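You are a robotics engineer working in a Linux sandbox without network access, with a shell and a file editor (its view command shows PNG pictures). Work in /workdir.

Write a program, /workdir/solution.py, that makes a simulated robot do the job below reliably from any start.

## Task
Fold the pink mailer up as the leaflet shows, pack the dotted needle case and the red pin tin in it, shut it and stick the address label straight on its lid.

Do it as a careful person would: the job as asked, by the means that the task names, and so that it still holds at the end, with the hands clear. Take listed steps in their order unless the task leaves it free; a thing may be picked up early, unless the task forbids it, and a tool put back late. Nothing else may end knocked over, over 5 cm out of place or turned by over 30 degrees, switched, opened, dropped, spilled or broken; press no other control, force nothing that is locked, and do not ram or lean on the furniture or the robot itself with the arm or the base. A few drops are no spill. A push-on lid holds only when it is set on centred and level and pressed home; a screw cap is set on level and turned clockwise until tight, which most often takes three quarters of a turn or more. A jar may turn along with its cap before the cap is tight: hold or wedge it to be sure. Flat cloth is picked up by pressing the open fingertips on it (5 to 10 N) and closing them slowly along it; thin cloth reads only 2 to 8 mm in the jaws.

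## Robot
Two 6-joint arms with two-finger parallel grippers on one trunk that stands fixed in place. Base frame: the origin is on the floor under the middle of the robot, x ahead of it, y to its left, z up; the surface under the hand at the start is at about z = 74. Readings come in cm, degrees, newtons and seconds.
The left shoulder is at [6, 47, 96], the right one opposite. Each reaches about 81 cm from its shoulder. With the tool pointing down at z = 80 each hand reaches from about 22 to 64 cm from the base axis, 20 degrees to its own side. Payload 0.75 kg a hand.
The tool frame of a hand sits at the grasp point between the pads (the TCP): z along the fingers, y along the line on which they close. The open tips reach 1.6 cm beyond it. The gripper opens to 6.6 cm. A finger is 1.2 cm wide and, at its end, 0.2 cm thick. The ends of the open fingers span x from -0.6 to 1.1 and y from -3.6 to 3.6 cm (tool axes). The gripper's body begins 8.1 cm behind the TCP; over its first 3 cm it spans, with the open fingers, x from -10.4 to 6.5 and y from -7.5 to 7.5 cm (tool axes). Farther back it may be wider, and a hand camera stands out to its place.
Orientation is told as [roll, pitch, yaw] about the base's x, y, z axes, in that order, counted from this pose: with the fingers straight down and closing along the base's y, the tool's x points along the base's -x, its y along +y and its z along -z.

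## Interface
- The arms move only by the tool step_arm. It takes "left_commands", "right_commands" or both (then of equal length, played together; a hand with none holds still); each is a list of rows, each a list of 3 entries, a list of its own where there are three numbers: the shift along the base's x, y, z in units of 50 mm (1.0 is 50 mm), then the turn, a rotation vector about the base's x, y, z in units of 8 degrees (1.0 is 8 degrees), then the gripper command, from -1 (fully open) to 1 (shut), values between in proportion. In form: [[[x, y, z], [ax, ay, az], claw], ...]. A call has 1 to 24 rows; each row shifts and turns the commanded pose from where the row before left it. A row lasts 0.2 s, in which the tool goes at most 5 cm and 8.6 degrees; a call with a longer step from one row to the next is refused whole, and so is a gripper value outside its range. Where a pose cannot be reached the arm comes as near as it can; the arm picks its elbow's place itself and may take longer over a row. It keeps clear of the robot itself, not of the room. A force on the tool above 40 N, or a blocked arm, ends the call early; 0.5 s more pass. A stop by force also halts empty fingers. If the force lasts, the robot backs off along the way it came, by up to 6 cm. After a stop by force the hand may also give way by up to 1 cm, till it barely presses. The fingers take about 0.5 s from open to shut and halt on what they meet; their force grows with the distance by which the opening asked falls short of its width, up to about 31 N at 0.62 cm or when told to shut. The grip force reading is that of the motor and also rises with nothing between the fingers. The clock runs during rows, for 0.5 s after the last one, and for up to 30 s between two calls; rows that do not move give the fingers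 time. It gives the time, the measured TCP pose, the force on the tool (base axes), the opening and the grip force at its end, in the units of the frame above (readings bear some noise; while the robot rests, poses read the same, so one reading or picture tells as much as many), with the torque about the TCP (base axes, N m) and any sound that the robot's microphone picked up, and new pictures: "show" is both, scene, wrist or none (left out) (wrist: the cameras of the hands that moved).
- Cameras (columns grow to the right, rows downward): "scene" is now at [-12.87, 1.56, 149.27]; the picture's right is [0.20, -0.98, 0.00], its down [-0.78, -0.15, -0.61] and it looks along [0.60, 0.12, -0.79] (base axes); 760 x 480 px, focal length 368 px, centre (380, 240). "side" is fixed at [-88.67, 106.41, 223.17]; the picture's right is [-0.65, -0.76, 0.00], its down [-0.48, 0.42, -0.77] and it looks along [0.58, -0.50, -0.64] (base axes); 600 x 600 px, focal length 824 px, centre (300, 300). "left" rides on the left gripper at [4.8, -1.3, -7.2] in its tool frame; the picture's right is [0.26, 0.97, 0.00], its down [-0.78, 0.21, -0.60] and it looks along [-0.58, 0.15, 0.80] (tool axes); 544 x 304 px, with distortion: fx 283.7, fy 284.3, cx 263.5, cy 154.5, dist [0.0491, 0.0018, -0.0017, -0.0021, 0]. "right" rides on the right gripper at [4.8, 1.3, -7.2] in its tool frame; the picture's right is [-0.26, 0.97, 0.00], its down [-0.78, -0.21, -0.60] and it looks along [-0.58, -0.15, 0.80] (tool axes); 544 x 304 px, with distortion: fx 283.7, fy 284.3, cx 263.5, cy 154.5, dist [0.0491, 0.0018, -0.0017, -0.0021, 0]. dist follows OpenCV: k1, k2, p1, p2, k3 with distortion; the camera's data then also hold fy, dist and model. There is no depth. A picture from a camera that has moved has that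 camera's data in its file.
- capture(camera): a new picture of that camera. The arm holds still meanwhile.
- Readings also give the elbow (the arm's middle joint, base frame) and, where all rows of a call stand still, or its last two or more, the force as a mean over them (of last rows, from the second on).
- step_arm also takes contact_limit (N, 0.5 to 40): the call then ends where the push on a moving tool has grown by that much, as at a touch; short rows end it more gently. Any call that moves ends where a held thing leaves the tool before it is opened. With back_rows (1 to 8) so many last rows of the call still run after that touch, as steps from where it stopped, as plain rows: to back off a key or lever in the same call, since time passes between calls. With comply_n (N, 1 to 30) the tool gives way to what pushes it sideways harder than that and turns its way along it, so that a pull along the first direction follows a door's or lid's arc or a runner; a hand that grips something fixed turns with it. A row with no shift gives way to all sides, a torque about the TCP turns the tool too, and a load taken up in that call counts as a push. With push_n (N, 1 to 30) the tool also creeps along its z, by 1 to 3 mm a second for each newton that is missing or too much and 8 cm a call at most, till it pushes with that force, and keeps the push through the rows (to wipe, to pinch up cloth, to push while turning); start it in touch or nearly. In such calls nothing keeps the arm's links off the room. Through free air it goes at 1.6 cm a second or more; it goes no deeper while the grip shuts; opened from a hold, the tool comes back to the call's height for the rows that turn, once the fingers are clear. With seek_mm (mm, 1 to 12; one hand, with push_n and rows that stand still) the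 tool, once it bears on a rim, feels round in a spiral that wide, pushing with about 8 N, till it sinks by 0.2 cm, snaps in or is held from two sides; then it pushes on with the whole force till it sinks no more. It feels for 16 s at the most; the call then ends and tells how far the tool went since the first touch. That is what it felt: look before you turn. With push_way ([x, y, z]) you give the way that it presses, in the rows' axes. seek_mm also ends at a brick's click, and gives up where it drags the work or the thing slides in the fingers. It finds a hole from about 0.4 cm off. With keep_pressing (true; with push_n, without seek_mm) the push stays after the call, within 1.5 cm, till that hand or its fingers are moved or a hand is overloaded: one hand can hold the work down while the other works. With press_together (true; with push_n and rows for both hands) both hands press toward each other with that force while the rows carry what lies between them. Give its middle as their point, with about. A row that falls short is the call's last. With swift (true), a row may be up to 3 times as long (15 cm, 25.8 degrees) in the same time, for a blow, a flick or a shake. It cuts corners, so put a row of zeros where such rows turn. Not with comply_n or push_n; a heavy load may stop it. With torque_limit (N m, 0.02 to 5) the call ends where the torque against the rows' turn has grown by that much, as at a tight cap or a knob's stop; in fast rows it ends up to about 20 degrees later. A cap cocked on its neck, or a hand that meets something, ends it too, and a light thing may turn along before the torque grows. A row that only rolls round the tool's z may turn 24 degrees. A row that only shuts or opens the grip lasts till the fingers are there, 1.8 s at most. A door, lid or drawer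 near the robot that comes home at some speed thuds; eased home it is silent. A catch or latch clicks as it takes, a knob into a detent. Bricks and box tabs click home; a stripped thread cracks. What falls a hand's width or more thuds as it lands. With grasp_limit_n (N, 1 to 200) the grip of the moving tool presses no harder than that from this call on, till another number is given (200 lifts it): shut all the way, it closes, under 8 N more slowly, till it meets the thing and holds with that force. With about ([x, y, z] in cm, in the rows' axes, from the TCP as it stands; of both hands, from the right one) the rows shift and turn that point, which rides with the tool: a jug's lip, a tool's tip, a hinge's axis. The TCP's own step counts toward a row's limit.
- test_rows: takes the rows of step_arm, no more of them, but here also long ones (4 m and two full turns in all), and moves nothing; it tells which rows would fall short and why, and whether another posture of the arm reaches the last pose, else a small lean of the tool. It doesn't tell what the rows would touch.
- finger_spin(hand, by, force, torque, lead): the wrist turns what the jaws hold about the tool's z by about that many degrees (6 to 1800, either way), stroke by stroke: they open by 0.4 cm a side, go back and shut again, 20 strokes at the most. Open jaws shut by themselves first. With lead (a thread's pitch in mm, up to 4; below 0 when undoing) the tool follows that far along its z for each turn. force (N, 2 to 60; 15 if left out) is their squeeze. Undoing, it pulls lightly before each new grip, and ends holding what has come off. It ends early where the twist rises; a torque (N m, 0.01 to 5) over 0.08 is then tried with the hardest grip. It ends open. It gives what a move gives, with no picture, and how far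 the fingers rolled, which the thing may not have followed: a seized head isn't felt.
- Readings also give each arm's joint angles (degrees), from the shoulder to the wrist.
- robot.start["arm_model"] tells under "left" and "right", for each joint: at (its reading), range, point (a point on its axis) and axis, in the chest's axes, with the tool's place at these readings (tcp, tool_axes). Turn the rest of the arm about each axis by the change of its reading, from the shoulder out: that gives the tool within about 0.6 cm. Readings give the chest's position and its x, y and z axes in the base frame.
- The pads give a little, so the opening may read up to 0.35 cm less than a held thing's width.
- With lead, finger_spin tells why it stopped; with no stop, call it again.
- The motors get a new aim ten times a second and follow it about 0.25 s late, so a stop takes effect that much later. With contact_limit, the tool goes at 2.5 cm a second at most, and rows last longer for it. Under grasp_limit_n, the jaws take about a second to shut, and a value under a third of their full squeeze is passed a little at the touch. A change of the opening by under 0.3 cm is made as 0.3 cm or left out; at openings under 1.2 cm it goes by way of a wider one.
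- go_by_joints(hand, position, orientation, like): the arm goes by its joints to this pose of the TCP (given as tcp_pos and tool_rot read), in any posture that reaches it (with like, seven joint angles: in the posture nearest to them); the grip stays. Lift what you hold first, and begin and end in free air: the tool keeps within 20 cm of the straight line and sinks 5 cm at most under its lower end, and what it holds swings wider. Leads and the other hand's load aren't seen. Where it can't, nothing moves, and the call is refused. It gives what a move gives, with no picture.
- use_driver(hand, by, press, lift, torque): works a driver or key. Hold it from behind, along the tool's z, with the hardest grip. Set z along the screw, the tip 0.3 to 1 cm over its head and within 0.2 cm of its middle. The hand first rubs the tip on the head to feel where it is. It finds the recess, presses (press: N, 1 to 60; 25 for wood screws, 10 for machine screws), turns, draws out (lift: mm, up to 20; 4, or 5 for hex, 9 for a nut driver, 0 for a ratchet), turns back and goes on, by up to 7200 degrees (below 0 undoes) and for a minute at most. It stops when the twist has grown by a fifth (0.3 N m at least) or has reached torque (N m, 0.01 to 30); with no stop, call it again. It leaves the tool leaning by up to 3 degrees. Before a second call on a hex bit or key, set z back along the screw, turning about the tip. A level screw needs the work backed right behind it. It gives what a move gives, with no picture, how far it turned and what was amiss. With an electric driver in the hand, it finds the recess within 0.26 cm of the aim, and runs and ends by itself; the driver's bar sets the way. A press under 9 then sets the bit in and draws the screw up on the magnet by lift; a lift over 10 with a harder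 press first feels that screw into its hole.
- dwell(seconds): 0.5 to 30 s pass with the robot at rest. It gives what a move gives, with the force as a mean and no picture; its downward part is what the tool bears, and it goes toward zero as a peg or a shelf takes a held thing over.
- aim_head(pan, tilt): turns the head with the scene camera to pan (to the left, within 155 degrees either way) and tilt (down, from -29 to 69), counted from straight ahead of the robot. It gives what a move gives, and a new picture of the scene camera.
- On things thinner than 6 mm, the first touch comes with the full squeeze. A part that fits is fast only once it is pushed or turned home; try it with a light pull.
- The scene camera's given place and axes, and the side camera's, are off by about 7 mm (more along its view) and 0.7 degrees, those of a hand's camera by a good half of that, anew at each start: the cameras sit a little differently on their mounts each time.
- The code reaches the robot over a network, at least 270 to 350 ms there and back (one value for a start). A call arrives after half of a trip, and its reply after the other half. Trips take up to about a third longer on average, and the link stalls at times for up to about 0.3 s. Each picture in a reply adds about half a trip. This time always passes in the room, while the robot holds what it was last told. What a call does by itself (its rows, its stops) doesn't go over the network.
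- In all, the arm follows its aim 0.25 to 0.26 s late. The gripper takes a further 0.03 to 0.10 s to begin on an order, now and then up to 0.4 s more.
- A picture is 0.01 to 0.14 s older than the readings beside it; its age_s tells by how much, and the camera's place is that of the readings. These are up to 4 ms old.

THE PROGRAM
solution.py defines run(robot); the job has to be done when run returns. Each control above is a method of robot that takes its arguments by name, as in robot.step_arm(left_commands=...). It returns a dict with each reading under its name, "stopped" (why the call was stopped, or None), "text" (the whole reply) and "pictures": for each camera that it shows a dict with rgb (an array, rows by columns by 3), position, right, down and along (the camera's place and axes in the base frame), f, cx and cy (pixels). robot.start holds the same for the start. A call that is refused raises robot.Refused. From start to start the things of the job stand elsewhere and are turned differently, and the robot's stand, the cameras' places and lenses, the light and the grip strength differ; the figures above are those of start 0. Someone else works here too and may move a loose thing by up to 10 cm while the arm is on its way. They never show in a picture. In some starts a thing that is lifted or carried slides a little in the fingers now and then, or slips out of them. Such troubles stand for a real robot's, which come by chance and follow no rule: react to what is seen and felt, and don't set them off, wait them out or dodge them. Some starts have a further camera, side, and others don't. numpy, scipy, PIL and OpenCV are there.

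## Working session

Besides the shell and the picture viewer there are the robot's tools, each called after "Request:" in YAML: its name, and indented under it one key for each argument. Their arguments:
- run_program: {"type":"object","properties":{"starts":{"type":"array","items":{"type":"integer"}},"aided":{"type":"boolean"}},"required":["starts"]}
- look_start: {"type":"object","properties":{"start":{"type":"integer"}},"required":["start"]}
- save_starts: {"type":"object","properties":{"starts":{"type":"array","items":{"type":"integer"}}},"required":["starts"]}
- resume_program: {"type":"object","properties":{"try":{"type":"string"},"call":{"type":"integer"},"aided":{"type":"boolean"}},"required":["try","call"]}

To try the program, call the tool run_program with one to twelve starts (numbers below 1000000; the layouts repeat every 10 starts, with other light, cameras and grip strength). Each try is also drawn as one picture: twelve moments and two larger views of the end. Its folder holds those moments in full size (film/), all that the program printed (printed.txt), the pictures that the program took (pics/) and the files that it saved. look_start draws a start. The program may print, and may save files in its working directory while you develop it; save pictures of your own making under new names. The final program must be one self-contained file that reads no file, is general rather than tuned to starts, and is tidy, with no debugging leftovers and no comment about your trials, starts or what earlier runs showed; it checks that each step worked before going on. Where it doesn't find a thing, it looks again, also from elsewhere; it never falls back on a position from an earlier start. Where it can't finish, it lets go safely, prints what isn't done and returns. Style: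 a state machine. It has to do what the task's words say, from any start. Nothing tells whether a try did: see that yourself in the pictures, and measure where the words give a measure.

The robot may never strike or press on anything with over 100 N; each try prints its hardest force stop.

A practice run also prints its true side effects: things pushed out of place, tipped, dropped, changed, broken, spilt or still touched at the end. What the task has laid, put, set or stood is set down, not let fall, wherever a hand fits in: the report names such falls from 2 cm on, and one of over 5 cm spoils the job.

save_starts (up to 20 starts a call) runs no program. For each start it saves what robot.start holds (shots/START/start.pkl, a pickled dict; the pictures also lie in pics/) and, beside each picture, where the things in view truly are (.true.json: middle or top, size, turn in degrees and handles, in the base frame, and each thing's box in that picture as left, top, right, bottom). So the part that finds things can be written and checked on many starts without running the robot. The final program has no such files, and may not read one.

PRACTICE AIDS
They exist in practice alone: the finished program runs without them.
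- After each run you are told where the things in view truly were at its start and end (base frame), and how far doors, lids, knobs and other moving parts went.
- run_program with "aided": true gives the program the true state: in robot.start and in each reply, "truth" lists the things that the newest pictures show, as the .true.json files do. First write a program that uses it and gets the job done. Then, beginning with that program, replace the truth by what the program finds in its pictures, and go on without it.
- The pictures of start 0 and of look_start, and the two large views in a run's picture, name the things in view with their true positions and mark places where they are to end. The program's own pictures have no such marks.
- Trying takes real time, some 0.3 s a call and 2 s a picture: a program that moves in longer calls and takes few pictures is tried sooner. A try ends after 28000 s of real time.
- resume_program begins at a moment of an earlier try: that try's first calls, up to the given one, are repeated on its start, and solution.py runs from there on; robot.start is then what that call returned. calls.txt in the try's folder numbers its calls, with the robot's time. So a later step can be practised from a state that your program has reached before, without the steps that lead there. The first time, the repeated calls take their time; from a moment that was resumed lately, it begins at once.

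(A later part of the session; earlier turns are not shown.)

```bash
cd /workdir; ls; ls dev runs | head -120; wc -l dev/*.py
```

```text
dev
pics
runs
shots
solution.py
start0
tmp
dev:
arm.py
base.py
build.py
bundle.py
cam.py
dbg.py
dry.py
e1.py
e10.py
e11.py
e12.py
e13.py
e14.py
e15.py
e16.py
e17.py
e18.py
e19.py
e2.py
e20.py
e21.py
e22.py
e23.py
e24.py
e25.py
e26.py
e27.py
e3.py
e4.py
e5.py
e6.py
e7.py
e8.py
e9.py
fake.py
fitoff.py
fold.py
geo.py
hull.py
kin.py
lg.py
lib0.py
lid.py
mk.sh
model.py
mont.py
o.sh
off.py
pack.py
plan.py
room.py
show.sh
sight.py
starts.json
things.py

runs:
002_start2
003_start2
004_start9
005_start2
005_start9
006_start2
006_start7
008_start19
008_start29
008_start39
008_start9
009_start17
009_start27
009_start37
009_start7
010_start17
010_start27
010_start37
010_start47
010_start57
010_start7
011_start7
012_start7
013_start7
014_start7
015_start7
016_start7
017_start17
018_start17
019_start17
020_start17
021_start17
022_start19
022_start29
022_start9
023_start19
023_start29
023_start9
024_start5
024_start7
024_start9
025_start5
025_start7
025_start9
026_start5
026_start7
026_start9
027_start5
027_start7
027_start9
028_start0
028_start3
028_start5
028_start7
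029_start17
029_start27
029_start6
029_start7
030_start1
030_start6
030_start7
031_start1
   251 dev/arm.py
    71 dev/base.py
    17 dev/build.py
    89 dev/bundle.py
    24 dev/cam.py
    50 dev/dbg.py
   101 dev/dry.py
    26 dev/e1.py
    19 dev/e10.py
    27 dev/e11.py
    37 dev/e12.py
    27 dev/e13.py
    15 dev/e14.py
    22 dev/e15.py
    44 dev/e16.py
    37 dev/e17.py
    33 dev/e18.py
    32 dev/e19.py
    27 dev/e2.py
    31 dev/e20.py
    37 dev/e21.py
    49 dev/e22.py
    37 dev/e23.py
    54 dev/e24.py
    18 dev/e25.py
    28 dev/e26.py
    23 dev/e27.py
    13 dev/e3.py
     8 dev/e4.py
    30 dev/e5.py
    29 dev/e6.py
    29 dev/e7.py
    23 dev/e8.py
    27 dev/e9.py
     2 dev/fake.py
    23 dev/fitoff.py
   399 dev/fold.py
    76 dev/geo.py
    11 dev/hull.py
    26 dev/kin.py
     7 dev/lg.py
   104 dev/lib0.py
   139 dev/lid.py
   128 dev/model.py
    19 dev/mont.py
    24 dev/off.py
    64 dev/pack.py
    39 dev/plan.py
    28 dev/room.py
   312 dev/sight.py
    77 dev/things.py
  2863 total
```

```bash
cd /workdir/dev; cat geo.py arm.py
```

```text
import re

import cv2
import numpy as np
from scipy import ndimage
from scipy.optimize import least_squares

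HANDS = ("left", "right")
X, Y, Z = np.eye(3)
DOWN = np.diag([-1.0, 1.0, -1.0])       # tool axes at roll = pitch = yaw = 0
TIP = np.array([0.3, 0.0, 1.6])         # middle of the fingertips in the tool frame, cm
GAPE = 6.6                              # widest opening of the jaws, cm
OPEN, SHUT = -1.0, 1.0


# ---------------------------------------------------------------- geometry

def vec(*parts):
    return np.array(parts, float)


def unit(v):
    return np.asarray(v, float) / np.linalg.norm(v)


def turn(rotvec):
    """Rotation matrix of a rotation vector in degrees."""
    return cv2.Rodrigues(np.radians(np.asarray(rotvec, float)))[0]


def rotvec(R):
    """Rotation vector, in degrees, of a rotation matrix."""
    w = vec(R[2, 1] - R[1, 2], R[0, 2] - R[2, 0], R[1, 0] - R[0, 1]) / 2
    s, c = np.linalg.norm(w), (np.trace(R) - 1) / 2
    if s < 1e-6:
        return np.degrees(w if c > 0 else cv2.Rodrigues(R)[0].ravel())
    return np.degrees(w / s * np.arctan2(s, c))


def from_rpy(rpy):
    return turn(Z * rpy[2]) @ turn(Y * rpy[1]) @ turn(X * rpy[0]) @ DOWN


def to_rpy(R):
    M = R @ DOWN.T
    return np.degrees([np.arctan2(M[2, 1], M[2, 2]), -np.arcsin(M[2, 0]), np.arctan2(M[1, 0], M[0, 0])])


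def aim(z, x):
    """Tool axes with the fingers along z and the hand camera on the side of x."""
    z = unit(z)
    x = unit(x - z * (x @ z))
    return np.column_stack([x, np.cross(z, x), z])


def orthonormal(M):
    U, _, Vt = np.linalg.svd(np.asarray(M, float))
    return U @ Vt


def wrap(angle):
    return (angle + 180) % 360 - 180


def sin(angle):
    return np.sin(np.radians(angle))


def cos(angle):
    return np.cos(np.radians(angle))


def jaws(width):
    """Gripper command for an opening in cm."""
    return float(np.clip(1 - 2 * width / GAPE, -1, 1))


# -------------------------------------------------------------------- arms

JOINTS = [0, 1, 3, 4, 5, 6]                             # the joints that move
PLAY = vec(0.14, 0.78, 0.43, 0.2, 0.2, 0.16)            # lag by friction, degrees
STIFFNESS = vec(1.2, 4.6, 4.0, 0.8, 1.5, 0.2)           # N m per degree


class Stopped(Exception):
    """The robot broke off a move."""


class Arm:
    """One arm: its kinematics, its last reading and what it has been told.

    Poses are those of the point between the fingertips. The joints truly
    stand at their readings plus `offset`, which the hand camera measures.
    """

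    def __init__(self, name, start):
        model, chest = start["arm_model"][name], vec(*start["chest position"])
        self.name = name
        self.side = 1 if name == "left" else -1
        self.zero = np.array(model["at"])[JOINTS]
        self.limits = np.array(model["range"])[JOINTS]
        self.points = np.array(model["point"])[JOINTS] + chest
        self.axes = np.array([unit(a) for a in np.array(model["axis"])[JOINTS]])
        self.home_R = orthonormal(np.array(model["tool_axes"]).T)
        self.home_tip = model["tcp"] + chest + self.home_R @ TIP
        self.offset = np.zeros(6)
        self.read(start)
        self.grip = jaws(self.width)
        self.goal, self.told, self.lead = self.q.copy(), self.q.copy(), np.zeros(6)
        self.push, self.trust = np.zeros(3), 0.0

    def forward(self, q):
        """Fingertip place, tool axes and Jacobian (per degree) at these angles."""
        R, t, points, axes = np.eye(3), np.zeros(3), [], []
        for point, axis, angle in zip(self.points, self.axes, q - self.zero):
            points.append(R @ point + t)
            axes.append(R @ axis)
            Q = turn(axis * angle)
            t, R = t + R @ (point - Q @ point), R @ Q
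        tip, axes = R @ self.home_tip + t, np.array(axes)
        return tip, R @ self.home_R, np.vstack([np.radians(np.cross(axes, tip - points).T), axes.T])

    def inverse(self, tip, R, q):
        """Angles near q for a pose, and by how much they miss it."""
        for _ in range(40):
            at, axes, J = self.forward(q)
            miss = np.r_[tip - at, rotvec(R @ axes.T)]
            if np.abs(miss).max() < 3e-3:
                break
            step = np.linalg.solve(J.T @ J + 1e-4 * np.eye(6), J.T @ miss)
            q = np.clip(q + step * min(1, 15 / np.abs(step).max()), *self.limits.T)
        return q, np.abs(miss).max()

    def read(self, reply):
        R = from_rpy(reply[self.name + "_tool_rot"])
        tip = reply[self.name + "_tcp_pos"] + R @ TIP
        self.q = self.inverse(tip, R, np.array(reply[self.name + "_joint angles"])[JOINTS])[0]
        self.force = vec(*reply[self.name + "_force"])
        self.width = reply[self.name + "_gripper_width"]

    def pose(self, q=None):
        return self.forward((self.q if q is None else q) + self.offset)[:2]

    @property
    def tip(self):
        return self.pose()[0]

    @property
    def aimed(self):
        return self.pose(self.goal)

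    def solve(self, tip, R, near):
        q, miss = self.inverse(tip, R, near + self.offset)
        return q - self.offset, miss

    def posture(self, tip, R):
        """Angles for a pose with the elbow up and the wrist least twisted, and their miss."""
        waist = self.side * np.degrees(np.arctan2(self.points[0][1] - tip[1], tip[0] - self.points[0][0]))
        guess = (waist, 35, 80, 0, 70) if R[2, 2] < -0.6 or R[0, 2] < 0.7 else (waist + 20, 20, 130, -100, 55)
        found = [self.solve(tip, R, vec(*guess, roll)) for roll in (-110, 0, 110)]
        return min(found, key=lambda option: option[1] + 1e-4 * np.abs(option[0][3:]).sum() + 0.04 * (option[0][4] < 0))

    def swing_to(self, tip, R):
        """Waypoints on a straight line to a pose, the wrist turning the way that its joints allow."""
        start, q = self.aimed[0], self.posture(tip, R)[0]
        parts = int(np.ceil(np.abs(q - self.goal).max() / 30 + 1e-6))
        return [Way(start + (tip - start) * k / parts, self.pose(self.goal + (q - self.goal) * k / parts)[1])
                for k in range(1, parts + 1)]

    def tcp(self, q):
        tip, R, _ = self.forward(q)
        return tip - R @ TIP, R

    def bracing(self, q, push):
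        """Joint offsets with which the tool exerts this force."""
        return np.degrees(self.forward(q)[2][:3].T @ push) / 100 / STIFFNESS

    def stiffness(self):
        """The force, per cm, with which the joints resist a shift of the fingertips."""
        J = self.forward(self.q)[2][:3]
        return np.linalg.inv(np.degrees(J / STIFFNESS) @ J.T / 100)


class Way:
    """A waypoint; what is left out stays. `push`, a force to exert there, ends when the hand moves on."""

    def __init__(self, tip=None, R=None, grip=None, push=None, rows=1):
        self.tip, self.R, self.grip, self.push, self.rows = tip, R, grip, push, rows


class Body:
    """Plays waypoints on both arms, leading each joint by its friction lag."""

    def __init__(self, robot):
        self.robot = robot
        self.left, self.right = self.arms = [Arm(name, robot.start) for name in HANDS]
        self.reply, self.clicks = robot.start, 0

    def other(self, arm):
        return self.right if arm is self.left else self.left

    def note(self, reply):
        self.reply = reply
        self.clicks += bool(re.search(r"heard:.*click", reply["text"]))
        for arm in self.arms:
            arm.read(reply)
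        return reply

    @staticmethod
    def spread(paths, step, swing):
        """Cuts lists of waypoints into rows that run together."""
        rows = {arm: [] for arm in paths}
        last = {arm: (*arm.aimed, arm.grip, arm.push) for arm in paths}
        longest = max(len(ways) for ways in paths.values())
        for ways in zip(*(ways + [Way()] * (longest - len(ways)) for ways in paths.values())):
            legs, count = {}, 1
            for arm, way in zip(paths, ways):
                tip, R, grip, push = last[arm]
                last[arm] = (tip if way.tip is None else way.tip, R if way.R is None else way.R,
                             grip if way.grip is None else way.grip,
                             push * (way.tip is None) if way.push is None else way.push)
                push = push * (way.tip is None or way.push is not None)
                legs[arm] = tip, last[arm][0] - tip, R, rotvec(last[arm][1] @ R.T), push
                count = max(count, way.rows, np.linalg.norm(legs[arm][1]) / step, np.linalg.norm(legs[arm][3]) / swing)
            count = int(np.ceil(count - 0.01))
            for arm, (tip, shift, R, twist, push) in legs.items():
                rows[arm] += [(tip + shift * k, turn(twist * k) @ R, last[arm][2], push + (last[arm][3] - push) * k)
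                              for k in np.arange(1, count + 1) / count]
        return rows

    def move(self, paths, step=3.0, swing=6.0, free=True, leading=20, holding=False, show=None, **options):
        """Runs {arm: [Way, ...]}; False where a hand fell short or met what it was feeling for.

        Unless a hand is `holding` something, the move goes on when card slides off the fingers.
        """
        plans = {}
        for arm, rows in self.spread(paths, step, swing).items():
            goal, lead, plans[arm] = arm.goal, arm.lead, []
            braced = goal + arm.bracing(goal, arm.push)
            for tip, R, grip, push in rows:
                goal, before = arm.solve(tip, R, goal)[0], braced
                braced = goal + arm.bracing(goal, push)
                lead = np.clip(lead + leading * (braced - before), -PLAY, PLAY)
                plans[arm].append((braced + lead, grip, goal, lead, push))
        slips = 0
        while any(plans.values()):
            plans, done = self.limit_steps(plans), 24
            pictures = {"show": show} if show and all(len(plan) <= 24 for plan in plans.values()) else {}
            if not self.send({arm: plan[:24] for arm, plan in plans.items()}, {**options, **pictures}):
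                stop = self.reply["stopped"] or ""
                if "held thing" in stop and not holding and slips < 6:
                    done, slips = int(re.search(r"row (\d+)|$", stop).group(1) or 1) - 1, slips + 1
                elif stop and ("contact_limit" not in options or "held thing" in stop):
                    raise Stopped(stop)
                else:
                    return False
            plans = {arm: plan[done:] for arm, plan in plans.items()}
        for arm in paths if free else ():
            if not arm.push.any():
                arm.told = arm.told + (1 - arm.trust) * (arm.q - arm.goal)
                arm.trust = 0.6
        return True

    @staticmethod
    def limit_steps(plans):
        """Splits rows that the leads have made longer than a row may be."""
        split = {arm: [] for arm in plans}
        for entries in zip(*plans.values()):
            before = {arm: split[arm][-1][0] if split[arm] else arm.told for arm in plans}
            parts = 1
            for arm, entry in zip(plans, entries):
                (p0, R0), (p1, R1) = arm.tcp(before[arm]), arm.tcp(entry[0])
                parts = max(parts, np.linalg.norm(p1 - p0) / 4.7, np.linalg.norm(rotvec(R1 @ R0.T)) / 8.2)
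            parts = int(np.ceil(parts))
            for arm, (told, *rest) in zip(plans, entries):
                split[arm] += [(before[arm] + (told - before[arm]) * k / parts, *rest) for k in range(1, parts + 1)]
        return split

    def send(self, plans, options):
        commands, poses = {}, {}
        for arm, plan in plans.items():
            poses[arm] = [arm.tcp(q) for q in [arm.told] + [entry[0] for entry in plan]]
            commands[arm.name + "_commands"] = [
                [((p1 - p0) / 5).tolist(), (rotvec(R1 @ R0.T) / 8).tolist(), float(entry[1])]
                for (p0, R0), (p1, R1), entry in zip(poses[arm], poses[arm][1:], plan)]
        reply = self.note(self.robot.step_arm(**commands, **options))
        short = reply["stopped"] or "out of reach" in reply["text"]
        row = re.search(r"in row (\d+).*row's line", reply["stopped"] or "")
        for arm, plan in plans.items():
            k = min(int(row.group(1)), len(plan)) if row else len(plan)
            arm.told, arm.grip, arm.goal, arm.lead, arm.push = plan[k - 1]
            if row:
                (p0, _), (p1, R) = poses[arm][k - 1:k + 1]
                way = (p1 - p0) / max(np.linalg.norm(p1 - p0), 1e-6)
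                p1 = p1 + way * ((arm.tcp(arm.q)[0] - p1) @ way)
                arm.told = arm.inverse(p1 + R @ TIP, R, arm.q)[0]
            elif short:
                arm.told = arm.q.copy()
            if short:
                arm.goal, arm.lead, arm.push = arm.q.copy(), np.clip(arm.told - arm.q, -PLAY, PLAY), np.zeros(3)
            if short or "push_n" in options:
                arm.trust = 0.0
        for arm in self.arms if short else ():
            if arm not in plans:
                arm.goal, arm.told, arm.lead, arm.push = arm.q.copy(), arm.q.copy(), np.zeros(6), np.zeros(3)
        return not short

    def grip(self, arm, grip, limit=None):
        """Works the jaws alone and waits for them."""
        options = {} if limit is None else {"grasp_limit_n": limit}
        arm.grip = grip
        self.note(self.robot.step_arm(**{arm.name + "_commands": [[[0, 0, 0], [0, 0, 0], grip]]}, **options))

    def go(self, arm, *ways, **options):
        return self.move({arm: list(ways)}, **options)

    def insist(self, arm, *ways):
        """Runs a way out of contact, taking it up again from its second point if the robot breaks it off."""
        try:
            self.go(arm, *ways)
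        except Stopped:
            self.go(arm, *ways[1:])

    def touch(self, arm, shift, limit=4.0):
        """Moves slowly until the hand meets something; True if it did."""
        return not self.go(arm, Way(arm.aimed[0] + shift), step=0.3, free=False, leading=0, contact_limit=limit)
```

```bash
cd /workdir/dev; cat room.py model.py sight.py
```

```text
# --------------------------------------------------------------- clearance

def hull(tip, R, width=GAPE):
    """Points on a hand that stands at this pose."""
    points = [(x, side * (width / 2 + 0.2 * back), back) for side in (-1, 1) for back in range(0, 10, 2)
              for x in (-0.6 - 0.35 * back, 0.6 + 0.15 * back)]
    points += [(x, y, back) for x in (-3, 2.3) for y in np.linspace(-7.5, 7.5, 9) for back in (9.7, 12)]
    points += [(x, y, back) for y in (-2.3, 0, 2.3) for x, back in (
        (4, 8.3), (6.2, 8.3), (6.2, 10.3), (-6, 13), (-8.7, 11.5), (-10.6, 12.3), (-9.7, 14.5), (-6, 15.5))]
    points += [(x, y, back) for x in (-3, 3) for y in (-3, 3) for back in range(14, 27, 3)]
    return tip + (np.array(points) * (1, 1, -1)) @ R.T


def gap(points, others):
    return float(np.sqrt(((points[:, None] - others) ** 2).sum(-1).min()))


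def ease(arm, tip, R):
    """Degrees by which a pose keeps the joints off their ends and the wrist off straight."""
    q, miss = arm.posture(tip, R)
    return float(min(np.abs(q[:, None] - arm.limits).min(), abs(q[4])) - 20 * miss)


def clearance(points, blocks):
    """Least distance of these points from boxes given as (low corner, high corner)."""
    return min(float(np.linalg.norm(np.maximum(np.maximum(low - points, points - high), 0), axis=1).min())
               for low, high in blocks)

# ------------------------------------------------------------------ mailer
# Card coordinates, cm: u along the base's long side, v towards the lid.

SKIN = 0.14                             # half the card's thickness
HALF_U, HALF_V = 8.3, 5.15              # the base, from its middle to the creases
WALL, EAR_U, EAR, LID, TUCK = 5.46, 7.95, 4.72, 9.88, 4.82
RIM_U, INNER_U, FLAP_U, WING_U, WING = 13.85, 14.52, 19.69, 7.25, 4.49


def blank_panels():
    """name: (parent, a point of the crease, the way out from it, outline)."""
    def whole(half):
        return half + [(-u, v) for u, v in half[::-1]]

    def strip(u0, v0, u1, v1):
        return [(u0, -v0), (u1, -v1), (u1, v1), (u0, v0)]

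    panels = {
        "base": (None, (0, 0), (0, 1), whole([(8.3, -5.15), (8.3, 5.15)])),
        "front": ("base", (0, -5.15), (0, -1), whole([(7.95, -5.15), (7.95, -10.6), (1.15, -10.6), (0.6, -9.65)])),
        "back": ("base", (0, 5.15), (0, 1), whole([(7.95, 5.15), (7.95, 10.62)])),
        "lid": ("back", (0, 10.62), (0, 1), whole([(7.25, 10.62), (7.25, 20.5)])),
        "tuck": ("lid", (0, 20.5), (0, 1), whole([(6.72, 20.5), (6.7, 23.58), (6.03, 24.75), (4.9, 25.32)])),
    }
    ear = [(7.95, 5.42), (12.67, 5.42), (12.68, 8.8), (10.17, 10.27), (7.95, 10.4)]
    wing = [(7.25, 10.75), (9.03, 11.47), (10.52, 13.04), (11.73, 15.0), (11.74, 18.27), (7.25, 19.85)]
    for s in (1, -1):
        for kind, parent, u, outline in (
                ("outer", "base", HALF_U, strip(HALF_U, 5.3, RIM_U, 5.3)),
                ("rim", ("outer", s), RIM_U, strip(RIM_U, 4.9, INNER_U, 4.87)),
                ("inner", ("rim", s), INNER_U, strip(INNER_U, 4.87, FLAP_U, 4.58)),
                ("front ear", "front", EAR_U, [(u, -v) for u, v in ear]),
                ("back ear", "back", EAR_U, ear),
                ("wing", "lid", WING_U, wing)):
            panels[kind, s] = (parent, (s * u, 0), (s, 0), [(s * a, b) for a, b in outline])
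    return panels


PANELS = blank_panels()
NAMES = list(PANELS)
CREASES = NAMES[1:]


def inside_outline(outline, point):
    return cv2.pointPolygonTest(np.float32(outline), (float(point[0]), float(point[1])), False) > 0


def edge_samples():
    """Points along all panel edges: panel, place, outward normal, and if it is a cut."""
    rows = []
    for k, name in enumerate(NAMES):
        outline = np.array(PANELS[name][3], float)
        kin = [p[3] for other, p in PANELS.items() if name == p[0] or other == PANELS[name][0]]
        for a, b in zip(outline, np.roll(outline, -1, axis=0)):
            length = np.linalg.norm(b - a)
            normal = vec(b[1] - a[1], a[0] - b[0]) / length
            normal *= -1 if inside_outline(outline, (a + b) / 2 + 0.05 * normal) else 1
            for along in np.linspace(0.3, length - 0.3, int(length / 0.45)) if length > 1 else ():
                point = a + (b - a) * along / length
                rows.append((k, *point, 0, *normal, 0, not any(inside_outline(o, point + 0.05 * normal) for o in kin)))
    rows = np.array(rows, float)
    return rows[:, 0].astype(int), rows[:, 1:4], rows[:, 4:7], rows[:, 7] > 0


def panel_chart():
    """Which panel lies at each point of the flat blank, 20 cells to the cm."""
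    chart = np.full((760, 840), -1, np.int16)
    for k, name in enumerate(NAMES):
        cv2.fillPoly(chart, [np.round((np.array(PANELS[name][3]) + (21, 12)) * 20).astype(np.int32)], k)
    return chart


EDGE_PANEL, EDGE_POINT, EDGE_NORMAL, EDGE_CUT = edge_samples()
CHART = panel_chart()
RIMS = {name: np.concatenate([np.linspace((*a, 0), (*b, 0), 5) for a, b in zip(outline, outline[1:] + outline[:1])])
        for name, (_, _, _, outline) in PANELS.items()}


class Mailer:
    """The mailer in one shape: place and yaw of its base, and its crease angles."""

    def __init__(self, place, yaw, angles):
        self.place, self.yaw, self.angle = np.array(place, float), float(yaw), dict(zip(CREASES, angles))
        self.R = turn(Z * yaw)
        self.u, self.v = self.R[:, 0], self.R[:, 1]
        self.frames, self.hinges, self.chains = {"base": (self.R, self.place)}, {}, {"base": []}
        for name in CREASES:
            parent, point, out, _ = PANELS[name]
            (R, t), point, axis = self.frames[parent], vec(*point, 0), np.cross(vec(*out, 0), Z)
            Q = turn(axis * self.angle[name])
            self.frames[name] = R @ Q, t + R @ (point - Q @ point)
            self.hinges[name] = R @ point + t, R @ axis
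            self.chains[name] = self.chains[parent] + [name]

    def bent(self, angles):
        return Mailer(self.place, self.yaw, [angles.get(name, self.angle[name]) for name in CREASES])

    def at(self, u, v, z=0.0, panel="base"):
        """Where a point given in card coordinates is."""
        R, t = self.frames[panel]
        return R @ vec(u, v, z) + t

    def way(self, u, v, z):
        """A direction given in the base's axes."""
        return self.R @ vec(u, v, z)

    def local(self, point):
        return (point - self.place) @ self.R

    def edges(self):
        """Edge samples in the room: place, outward normal, normal of the face."""
        R = np.array([self.frames[name][0] for name in NAMES])[EDGE_PANEL]
        t = np.array([self.frames[name][1] for name in NAMES])[EDGE_PANEL]
        return np.einsum("nij,nj->ni", R, EDGE_POINT) + t, np.einsum("nij,nj->ni", R, EDGE_NORMAL), R[:, :, 2]

    def cast(self, origin, rays):
        """How far along each ray the first panel lies (inf for none), and which it is."""
        depth, panel = np.full(rays.shape[:-1], np.inf), np.full(rays.shape[:-1], -1)
        for k, name in enumerate(NAMES):
            R, t = self.frames[name]
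            start, way = (origin - t) @ R, rays @ R
            far = (np.copysign(SKIN, start[2]) - start[2]) / np.where(np.abs(way[..., 2]) < 1e-6, 1e-6, way[..., 2])
            column = np.clip((start[0] + far * way[..., 0] + 21) * 20 + 0.5, 0, 839).astype(int)
            row = np.clip((start[1] + far * way[..., 1] + 12) * 20 + 0.5, 0, 759).astype(int)
            hit = (CHART[row, column] == k) & (far > 0) & (far < depth)
            depth[hit], panel[hit] = far[hit], k
        return depth, panel

# ------------------------------------------------------------------- sight

# What the open fingers cover in the left hand's picture; the right is its mirror image.
FINGER_MASK = ([(-20, 50), (186, 52), (186, 112), (82, 310), (-20, 310)],
               [(334, 142), (352, 96), (550, 190), (550, 310), (366, 310)])

# Parts of the state that the pictures correct.
JOINT = {"left": np.arange(0, 6), "right": np.arange(12, 18)}
MOUNT = {"left": np.arange(6, 12), "right": np.arange(18, 24), "scene": np.arange(24, 30)}
SHAKE = {"left": np.arange(30, 36), "right": np.arange(36, 42), "scene": np.arange(42, 48)}
POSE, ANGLES = np.arange(48, 52), 52 + np.arange(len(CREASES))
CREASE = dict(zip(CREASES, ANGLES))
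FITS = 0.72                             # share of the mailer's edges that a picture must confirm


def pinkness(rgb):
    """High on pink card; about zero on grey, white, wood and strong red."""
    r, g, b = cv2.GaussianBlur(np.float32(rgb), (0, 0), 0.9).transpose(2, 0, 1)
    return np.clip(r - g - 1.5 * np.clip(g - b - 0.06 * r, 0, None) - 4 * np.clip(0.52 * r - g, 0, None), 0, None)


def lookup(image, pixels):
    flat = np.float32(pixels).reshape(-1, 2)
    return ndimage.map_coordinates(image, flat.T[::-1], order=1, mode="nearest").reshape(pixels.shape[:-1])


class View:
    """A picture, with the camera's pose as read and as corrected."""

    def __init__(self, name, picture, arm=None):
        self.name, self.arm, self.rgb = name, arm, np.asarray(picture["rgb"])
        self.focal = vec(picture["f"], picture.get("fy", picture["f"]))
        self.middle = vec(picture["cx"], picture["cy"])
        self.dist = np.array(picture.get("dist", np.zeros(5)), float)
        self.size = vec(*self.rgb.shape[1::-1])
        self.place = vec(*picture["position"])
        self.R = orthonormal([picture["right"], picture["down"], picture["along"]]).T
        self.q = None if arm is None else arm.q.copy()
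        tip, R = (np.zeros(3), np.eye(3)) if arm is None else arm.forward(self.q)[:2]
        self.mount = (self.place - tip) @ R, R.T @ self.R
        self.clear = np.zeros(self.rgb.shape[:2], np.float32)
        self.clear[3:-3, 3:-3] = 1
        for outline in FINGER_MASK if arm else ():
            mirrored = [(x if arm.side > 0 else 530 - x, y) for x, y in outline]
            cv2.fillPoly(self.clear, [np.int32([(-50 if x < 0 else 600 if x > 530 else x, y) for x, y in mirrored])], 0)
        pink = pinkness(self.rgb)
        strong = pink[pink > 24]
        self.pink = np.clip(pink / (np.median(strong) if strong.size > 500 else 50), 0, 1.3)
        self.cell = 4 if arm else 2
        self.card = cv2.resize((2 * np.clip(2 * self.pink - 0.4, 0, 1) - 1) * self.clear,
                               tuple(np.int32(self.size // self.cell)), interpolation=cv2.INTER_AREA)

    def correct(self, state):
        """Puts the camera where the state says that it truly was."""
        if self.arm is None:
            self.tip, self.tool = np.zeros(3), np.eye(3)
        else:
            self.tip, self.tool, self.jacobian = self.arm.forward(self.q + state[JOINT[self.name]])
        error = state[MOUNT[self.name]] + state[SHAKE[self.name]]
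        self.place = self.tip + self.tool @ (self.mount[0] + error[:3])
        self.R = self.tool @ turn(error[3:]) @ self.mount[1]

    def project(self, points):
        seen = (points - self.place) @ self.R
        x, y = np.moveaxis(seen[..., :2] / np.maximum(seen[..., 2:], 1e-2), -1, 0)
        k1, k2, p1, p2, _ = self.dist
        r2 = np.minimum(x * x + y * y, 4)
        k = 1 + r2 * (k1 + r2 * k2)
        return np.stack([x * k + 2 * p1 * x * y + p2 * (r2 + 2 * x * x),
                         y * k + 2 * p2 * x * y + p1 * (r2 + 2 * y * y)], -1) * self.focal + self.middle

    def rays(self, pixels):
        plain = (np.asarray(pixels, float) - self.middle) / self.focal
        plain = cv2.undistortPoints(plain.reshape(-1, 1, 2), np.eye(3), self.dist).reshape(plain.shape)
        rays = np.concatenate([plain, np.ones_like(plain[..., :1])], -1) @ self.R.T
        return rays / np.linalg.norm(rays, axis=-1, keepdims=True)

    def on_plane(self, pixels, height):
        rays = self.rays(pixels)
        return self.place + rays * (height - self.place[2]) / np.minimum(rays[..., 2:], -1e-3)

    def outline(self, box, panels=None):
        """The mailer's edges that should show: samples, places, pixels and normals in the picture."""
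        points, out, face = box.edges()
        index = np.arange(len(points)) if panels is None else np.flatnonzero(np.isin(EDGE_PANEL, panels))
        points, out, face = points[index], out[index], face[index]
        sight = points - self.place
        sight /= np.linalg.norm(sight, axis=1, keepdims=True)
        facing = (face * sight).sum(1)
        points = points - SKIN * np.sign(facing)[:, None] * face + 0.1 * ~EDGE_CUT[index, None] * out
        pixels = self.project(points)
        along = self.project(points + 0.05 * np.cross(face, out)) - pixels
        normals = along[:, ::-1] * (1, -1) / (np.linalg.norm(along, axis=1, keepdims=True) + 1e-9)
        normals *= np.sign(((self.project(points + 0.05 * out) - pixels) * normals).sum(1))[:, None]
        good = (lookup(self.clear, pixels) > 0.9) & (np.abs(facing) > 0.2) & ((points - self.place) @ self.R[:, 2] > 4)
        if not good.any():
            return index[good], points[good], pixels[good], normals[good]
        index, points, pixels, normals, out, sight = (a[good] for a in (index, points, pixels, normals, out, sight))
        _, panel = box.cast(self.place, self.rays(pixels + np.multiply.outer([-2.5, 3], normals)))
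        band = EDGE_CUT[index] & ((out * sight).sum(1) < -0.3) & (self.arm is not None)
        good = (panel[0] == EDGE_PANEL[index]) & ((panel[1] < 0) | band)
        return index[good], points[good], pixels[good], normals[good]

    def steps(self, pixels, normals, shifts):
        """By how much the pink falls off across each edge, at these shifts along its normal."""
        at = pixels[:, None] + normals[:, None] * np.asarray(shifts, float)[:, None]
        before, after = (lookup(self.pink, at + normals[:, None] * d) for d in (-1.25, 1.25))
        return (before - after) * (before > 0.3) * (lookup(self.clear, at) > 0.9)

    def agreement(self, box, panels=None):
        """Of the edges that should show: how many do, and how many there are."""
        _, _, pixels, normals = self.outline(box, panels)
        return int((self.steps(pixels, normals, (-2, -1, 0, 1, 2)).max(1) > 0.15).sum()), len(pixels)

    def silhouette(self, box, names=NAMES):
        image = np.zeros_like(self.card)
        for name in names:
            R, t = box.frames[name]
            points = RIMS[name] @ R.T + t
            points = points[(points - self.place) @ self.R[:, 2] > 1]
            if len(points) > 2:
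                pixels = np.clip((self.project(points) + 0.5) / self.cell - 0.5, -2000, 2000)
                cv2.fillPoly(image, [np.int32(pixels * 8)], 1, shift=3)
        return image

    def match(self, box, reach):
        """The shift in pixels, up to reach, at which the mailer covers the pink best, and its score."""
        shape, pad = self.silhouette(box), int(reach / self.cell)
        ring = cv2.dilate(shape, np.ones((9, 9))) - shape
        score = cv2.matchTemplate(np.pad(self.card, pad), shape - ring, cv2.TM_CCORR) / max((shape + ring).sum(), 1)
        row, column = np.unravel_index(score.argmax(), score.shape)
        return vec(column - pad, row - pad) * self.cell, float(score.max())


class Belief:
    """Kalman filter over the arms' and cameras' errors and the mailer's pose and creases."""

    def __init__(self, arms):
        self.arms = arms
        self.state = np.zeros(ANGLES[-1] + 1)
        self.state[POSE] = 36, 0, 75, -90
        sigma = np.full(len(self.state), 0.3)
        for hand in HANDS:
            sigma[JOINT[hand]], sigma[MOUNT[hand]] = (1, 1, 1, 2.5, 2.5, 2.5), (0.4, 0.3, 0.4, 0.4, 0.4, 0.4)
        sigma[MOUNT["scene"]], sigma[POSE] = (0.7, 0.7, 0.9, 0.6, 0.6, 0.6), (3, 3, 0.5, 5)
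        self.cover = np.diag(sigma ** 2)

    def copy(self):
        twin = Belief(self.arms)
        twin.state, twin.cover = self.state.copy(), self.cover.copy()
        return twin

    @staticmethod
    def shape(state):
        return Mailer(state[POSE[:3]], state[POSE[3]], state[ANGLES])

    @property
    def box(self):
        return self.shape(self.state)

    def assume(self, index, value, sigma):
        self.state[index] = value
        self.cover[index, :] = self.cover[:, index] = 0
        self.cover[index, index] = np.square(sigma)

    def expect(self, angles):
        """Takes creases to stand at {name: (angle, doubt)}; an angle of None stays as it is."""
        for name, (angle, doubt) in angles.items():
            self.assume(CREASE[name], self.state[CREASE[name]] if angle is None else angle, doubt)

    def loosen(self, shift, twist):
        """The mailer may have moved by about this much."""
        self.cover[POSE, POSE] += np.square([shift, shift, 0, twist])

    def sigma(self, name):
        return float(np.sqrt(self.cover[CREASE[name], CREASE[name]]))

    def slopes(self, view, box, index, points, normals):
        """How far each part of the state moves each edge in the picture."""
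        pixels = view.project(points)
        slope = np.stack([((view.project(points + 0.01 * e) - pixels) * normals).sum(1) for e in np.eye(3)], 1) / 0.01
        H = np.zeros((len(points), len(self.state)))

        def torque(about):
            return np.radians(np.cross(points - about, slope))

        H[:, MOUNT[view.name]] = H[:, SHAKE[view.name]] = -np.hstack([slope @ view.tool, torque(view.place) @ view.tool])
        if view.arm is not None:
            H[:, JOINT[view.name]] = -np.hstack([slope, torque(view.tip)]) @ view.jacobian
        H[:, POSE] = np.column_stack([slope, torque(box.place) @ Z])
        for name, (point, axis) in box.hinges.items():
            carried = np.array([name in box.chains[other] for other in NAMES])[EDGE_PANEL[index]]
            H[:, CREASE[name]] = carried * (torque(point) @ axis)
        return H

    def misses(self, view, box, reach):
        """How far each edge lies from the nearest step in the picture, and the slopes of those that have one."""
        index, points, pixels, normals = view.outline(box)
        shifts = np.arange(-reach, reach + 0.1, 0.5)
        steps = view.steps(pixels, normals, shifts)
        peak = (steps >= np.roll(steps, 1, 1)) & (steps > np.roll(steps, -1, 1)) & (steps > 0.13)
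        peak[:, [0, -1]] = False
        found = peak.any(1)
        best = (peak * np.minimum(steps, 0.45) / (1 + (shifts / reach) ** 2)).argmax(1)[found]
        a, b, c = (steps[found][np.arange(len(best)), best + d] for d in (-1, 0, 1))
        return (shifts[best] + 0.25 * (a - c) / (a - 2 * b + c - 1e-9),
                self.slopes(view, box, index[found], points[found], normals[found]))

    def fit(self, views, state, reaches):
        """Pulls the state onto the edges in the pictures; gives it with its covariance."""
        total = prior = np.linalg.inv(self.cover)
        for reach in reaches:
            parts, box = [], self.shape(state)
            for view in views:
                view.correct(state)
                parts.append(self.misses(view, box, reach if view.arm else 0.5 * reach + 0.5))
            miss, H = (np.concatenate(part) for part in zip(*parts))
            step = np.zeros(len(state))
            for width in (reach, reach / 2, reach / 3, reach / 4):
                weight = 1 / (1 + ((miss - H @ step) / max(width, 1)) ** 2) ** 2 / (1 + reach / 4) ** 2
                total = prior + H.T @ (weight[:, None] * H)
                step = np.linalg.solve(total, H.T @ (weight * miss) + prior @ (self.state - state))
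            state = state + step
        for view in views:
            view.correct(state)
        return state, np.linalg.inv(total)

    def matched(self, views, twist, reach):
        """The likeliest state in which the mailer, turned by twist, covers the pink in the pictures."""
        state = self.state.copy()
        state[POSE[3]] += twist
        for reach in (reach, 16):
            box, H, shifts = self.shape(state), [], []
            for view in views:
                view.correct(state)
                index, points, _, _ = view.outline(box)
                if len(index) > 12:
                    H += [self.slopes(view, box, index, points, np.tile(e, (len(index), 1))).mean(0) for e in np.eye(2)]
                    shifts += list(view.match(box, reach)[0])
            if H:
                H = np.array(H)
                state += self.cover @ H.T @ np.linalg.solve(H @ self.cover @ H.T + 16 * np.eye(len(H)), shifts)
        return state

    def sweep(self, views, box, name):
        """The angle of one crease at which its panels fit the pictures best."""
        moving = [other for other in NAMES if name in box.chains[other]]
        panels = [NAMES.index(other) for other in moving]
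        spare = [view.card * (1 - view.silhouette(box, set(NAMES) - set(moving))) for view in views]

        def score(angle):
            bent, total = box.bent({name: angle}), 0.0
            for view, pink in zip(views, spare):
                _, _, pixels, normals = view.outline(bent, panels)
                total += (np.clip(view.steps(pixels, normals, (-2, 0, 2)).max(1) / 0.3, 0, 1) - 0.35).sum()
                total += 0.1 * (view.silhouette(bent, moving) * pink).sum()
            return total - min(((angle - self.state[CREASE[name]]) / max(self.sigma(name), 4)) ** 2, 9)

        rough = max(np.r_[np.arange(-42 if "ear" in name[0] else 0, 121, 6.0), box.angle[name]], key=score)
        return max(rough + np.arange(-4.0, 5, 2), key=score)

    @staticmethod
    def agreement(views, box, panels=None):
        return np.sum([view.agreement(box, panels) for view in views], axis=0)

    def settle(self, views, state):
        """Fits the pictures from a rough state, seeking out creases that are in doubt; gives the share that agrees."""
        state = self.fit(views, state, (18, 12, 8, 5))[0]
        for name in CREASES:
            box = self.shape(state)
            agree, count = self.agreement(views, box, [NAMES.index(name)])
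            if agree < 0.5 * count - 2 or (self.sigma(name) > 4 and agree < 0.7 * count + 2):
                state[CREASE[name]] = angle = self.sweep(views, box, name)
                if abs(angle - self.state[CREASE[name]]) > 2 * self.sigma(name):
                    self.assume(CREASE[name], angle, 5)
        self.state, self.cover = self.fit(views, state, (7, 5, 4, 3, 3))
        agree, count = self.agreement(views, self.box)
        return agree / max(count, 40)

    def observe(self, views, twists=(0,), reach=50):
        """Takes in pictures of the mailer, if they fit it; gives the share of its edges that agree."""
        for view in views:
            self.assume(SHAKE[view.name], 0, (0.06, 0.06, 0.06, 0.1, 0.1, 0.1) if view.arm else 0.02)
        best, share = self, 0.0
        for twist in twists:
            trial = self.copy()
            found = trial.settle(views, trial.matched(views, twist, reach))
            if found > share:
                best, share = trial, found
            if share > 0.88:
                break
        if share > FITS:
            self.state, self.cover = best.state, best.cover
            for arm in self.arms:
                arm.offset = self.state[JOINT[arm.name]]
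        return share

    def search(self, view, span=180):
        """Finds the mailer, in the shape that it is taken to have, anywhere in the head's picture."""
        view.correct(self.state)
        state = self.state.copy()
        for span, step in ((span, 10), (9, 3)):
            tries = []
            for yaw in state[POSE[3]] + np.arange(-span, span, step):
                box = Mailer(state[POSE[:3]], yaw, state[ANGLES])
                shift, score = view.match(box, 120)
                tries.append((score, yaw, *view.on_plane(view.project(box.place) + shift, box.place[2])[:2]))
            _, yaw, x, y = max(tries)
            state[POSE[[0, 1, 3]]] = x, y, wrap(yaw)
        self.assume(POSE[[0, 1, 3]], state[POSE[[0, 1, 3]]], (2, 2, 5))
        return self.observe([view], reach=12)
```

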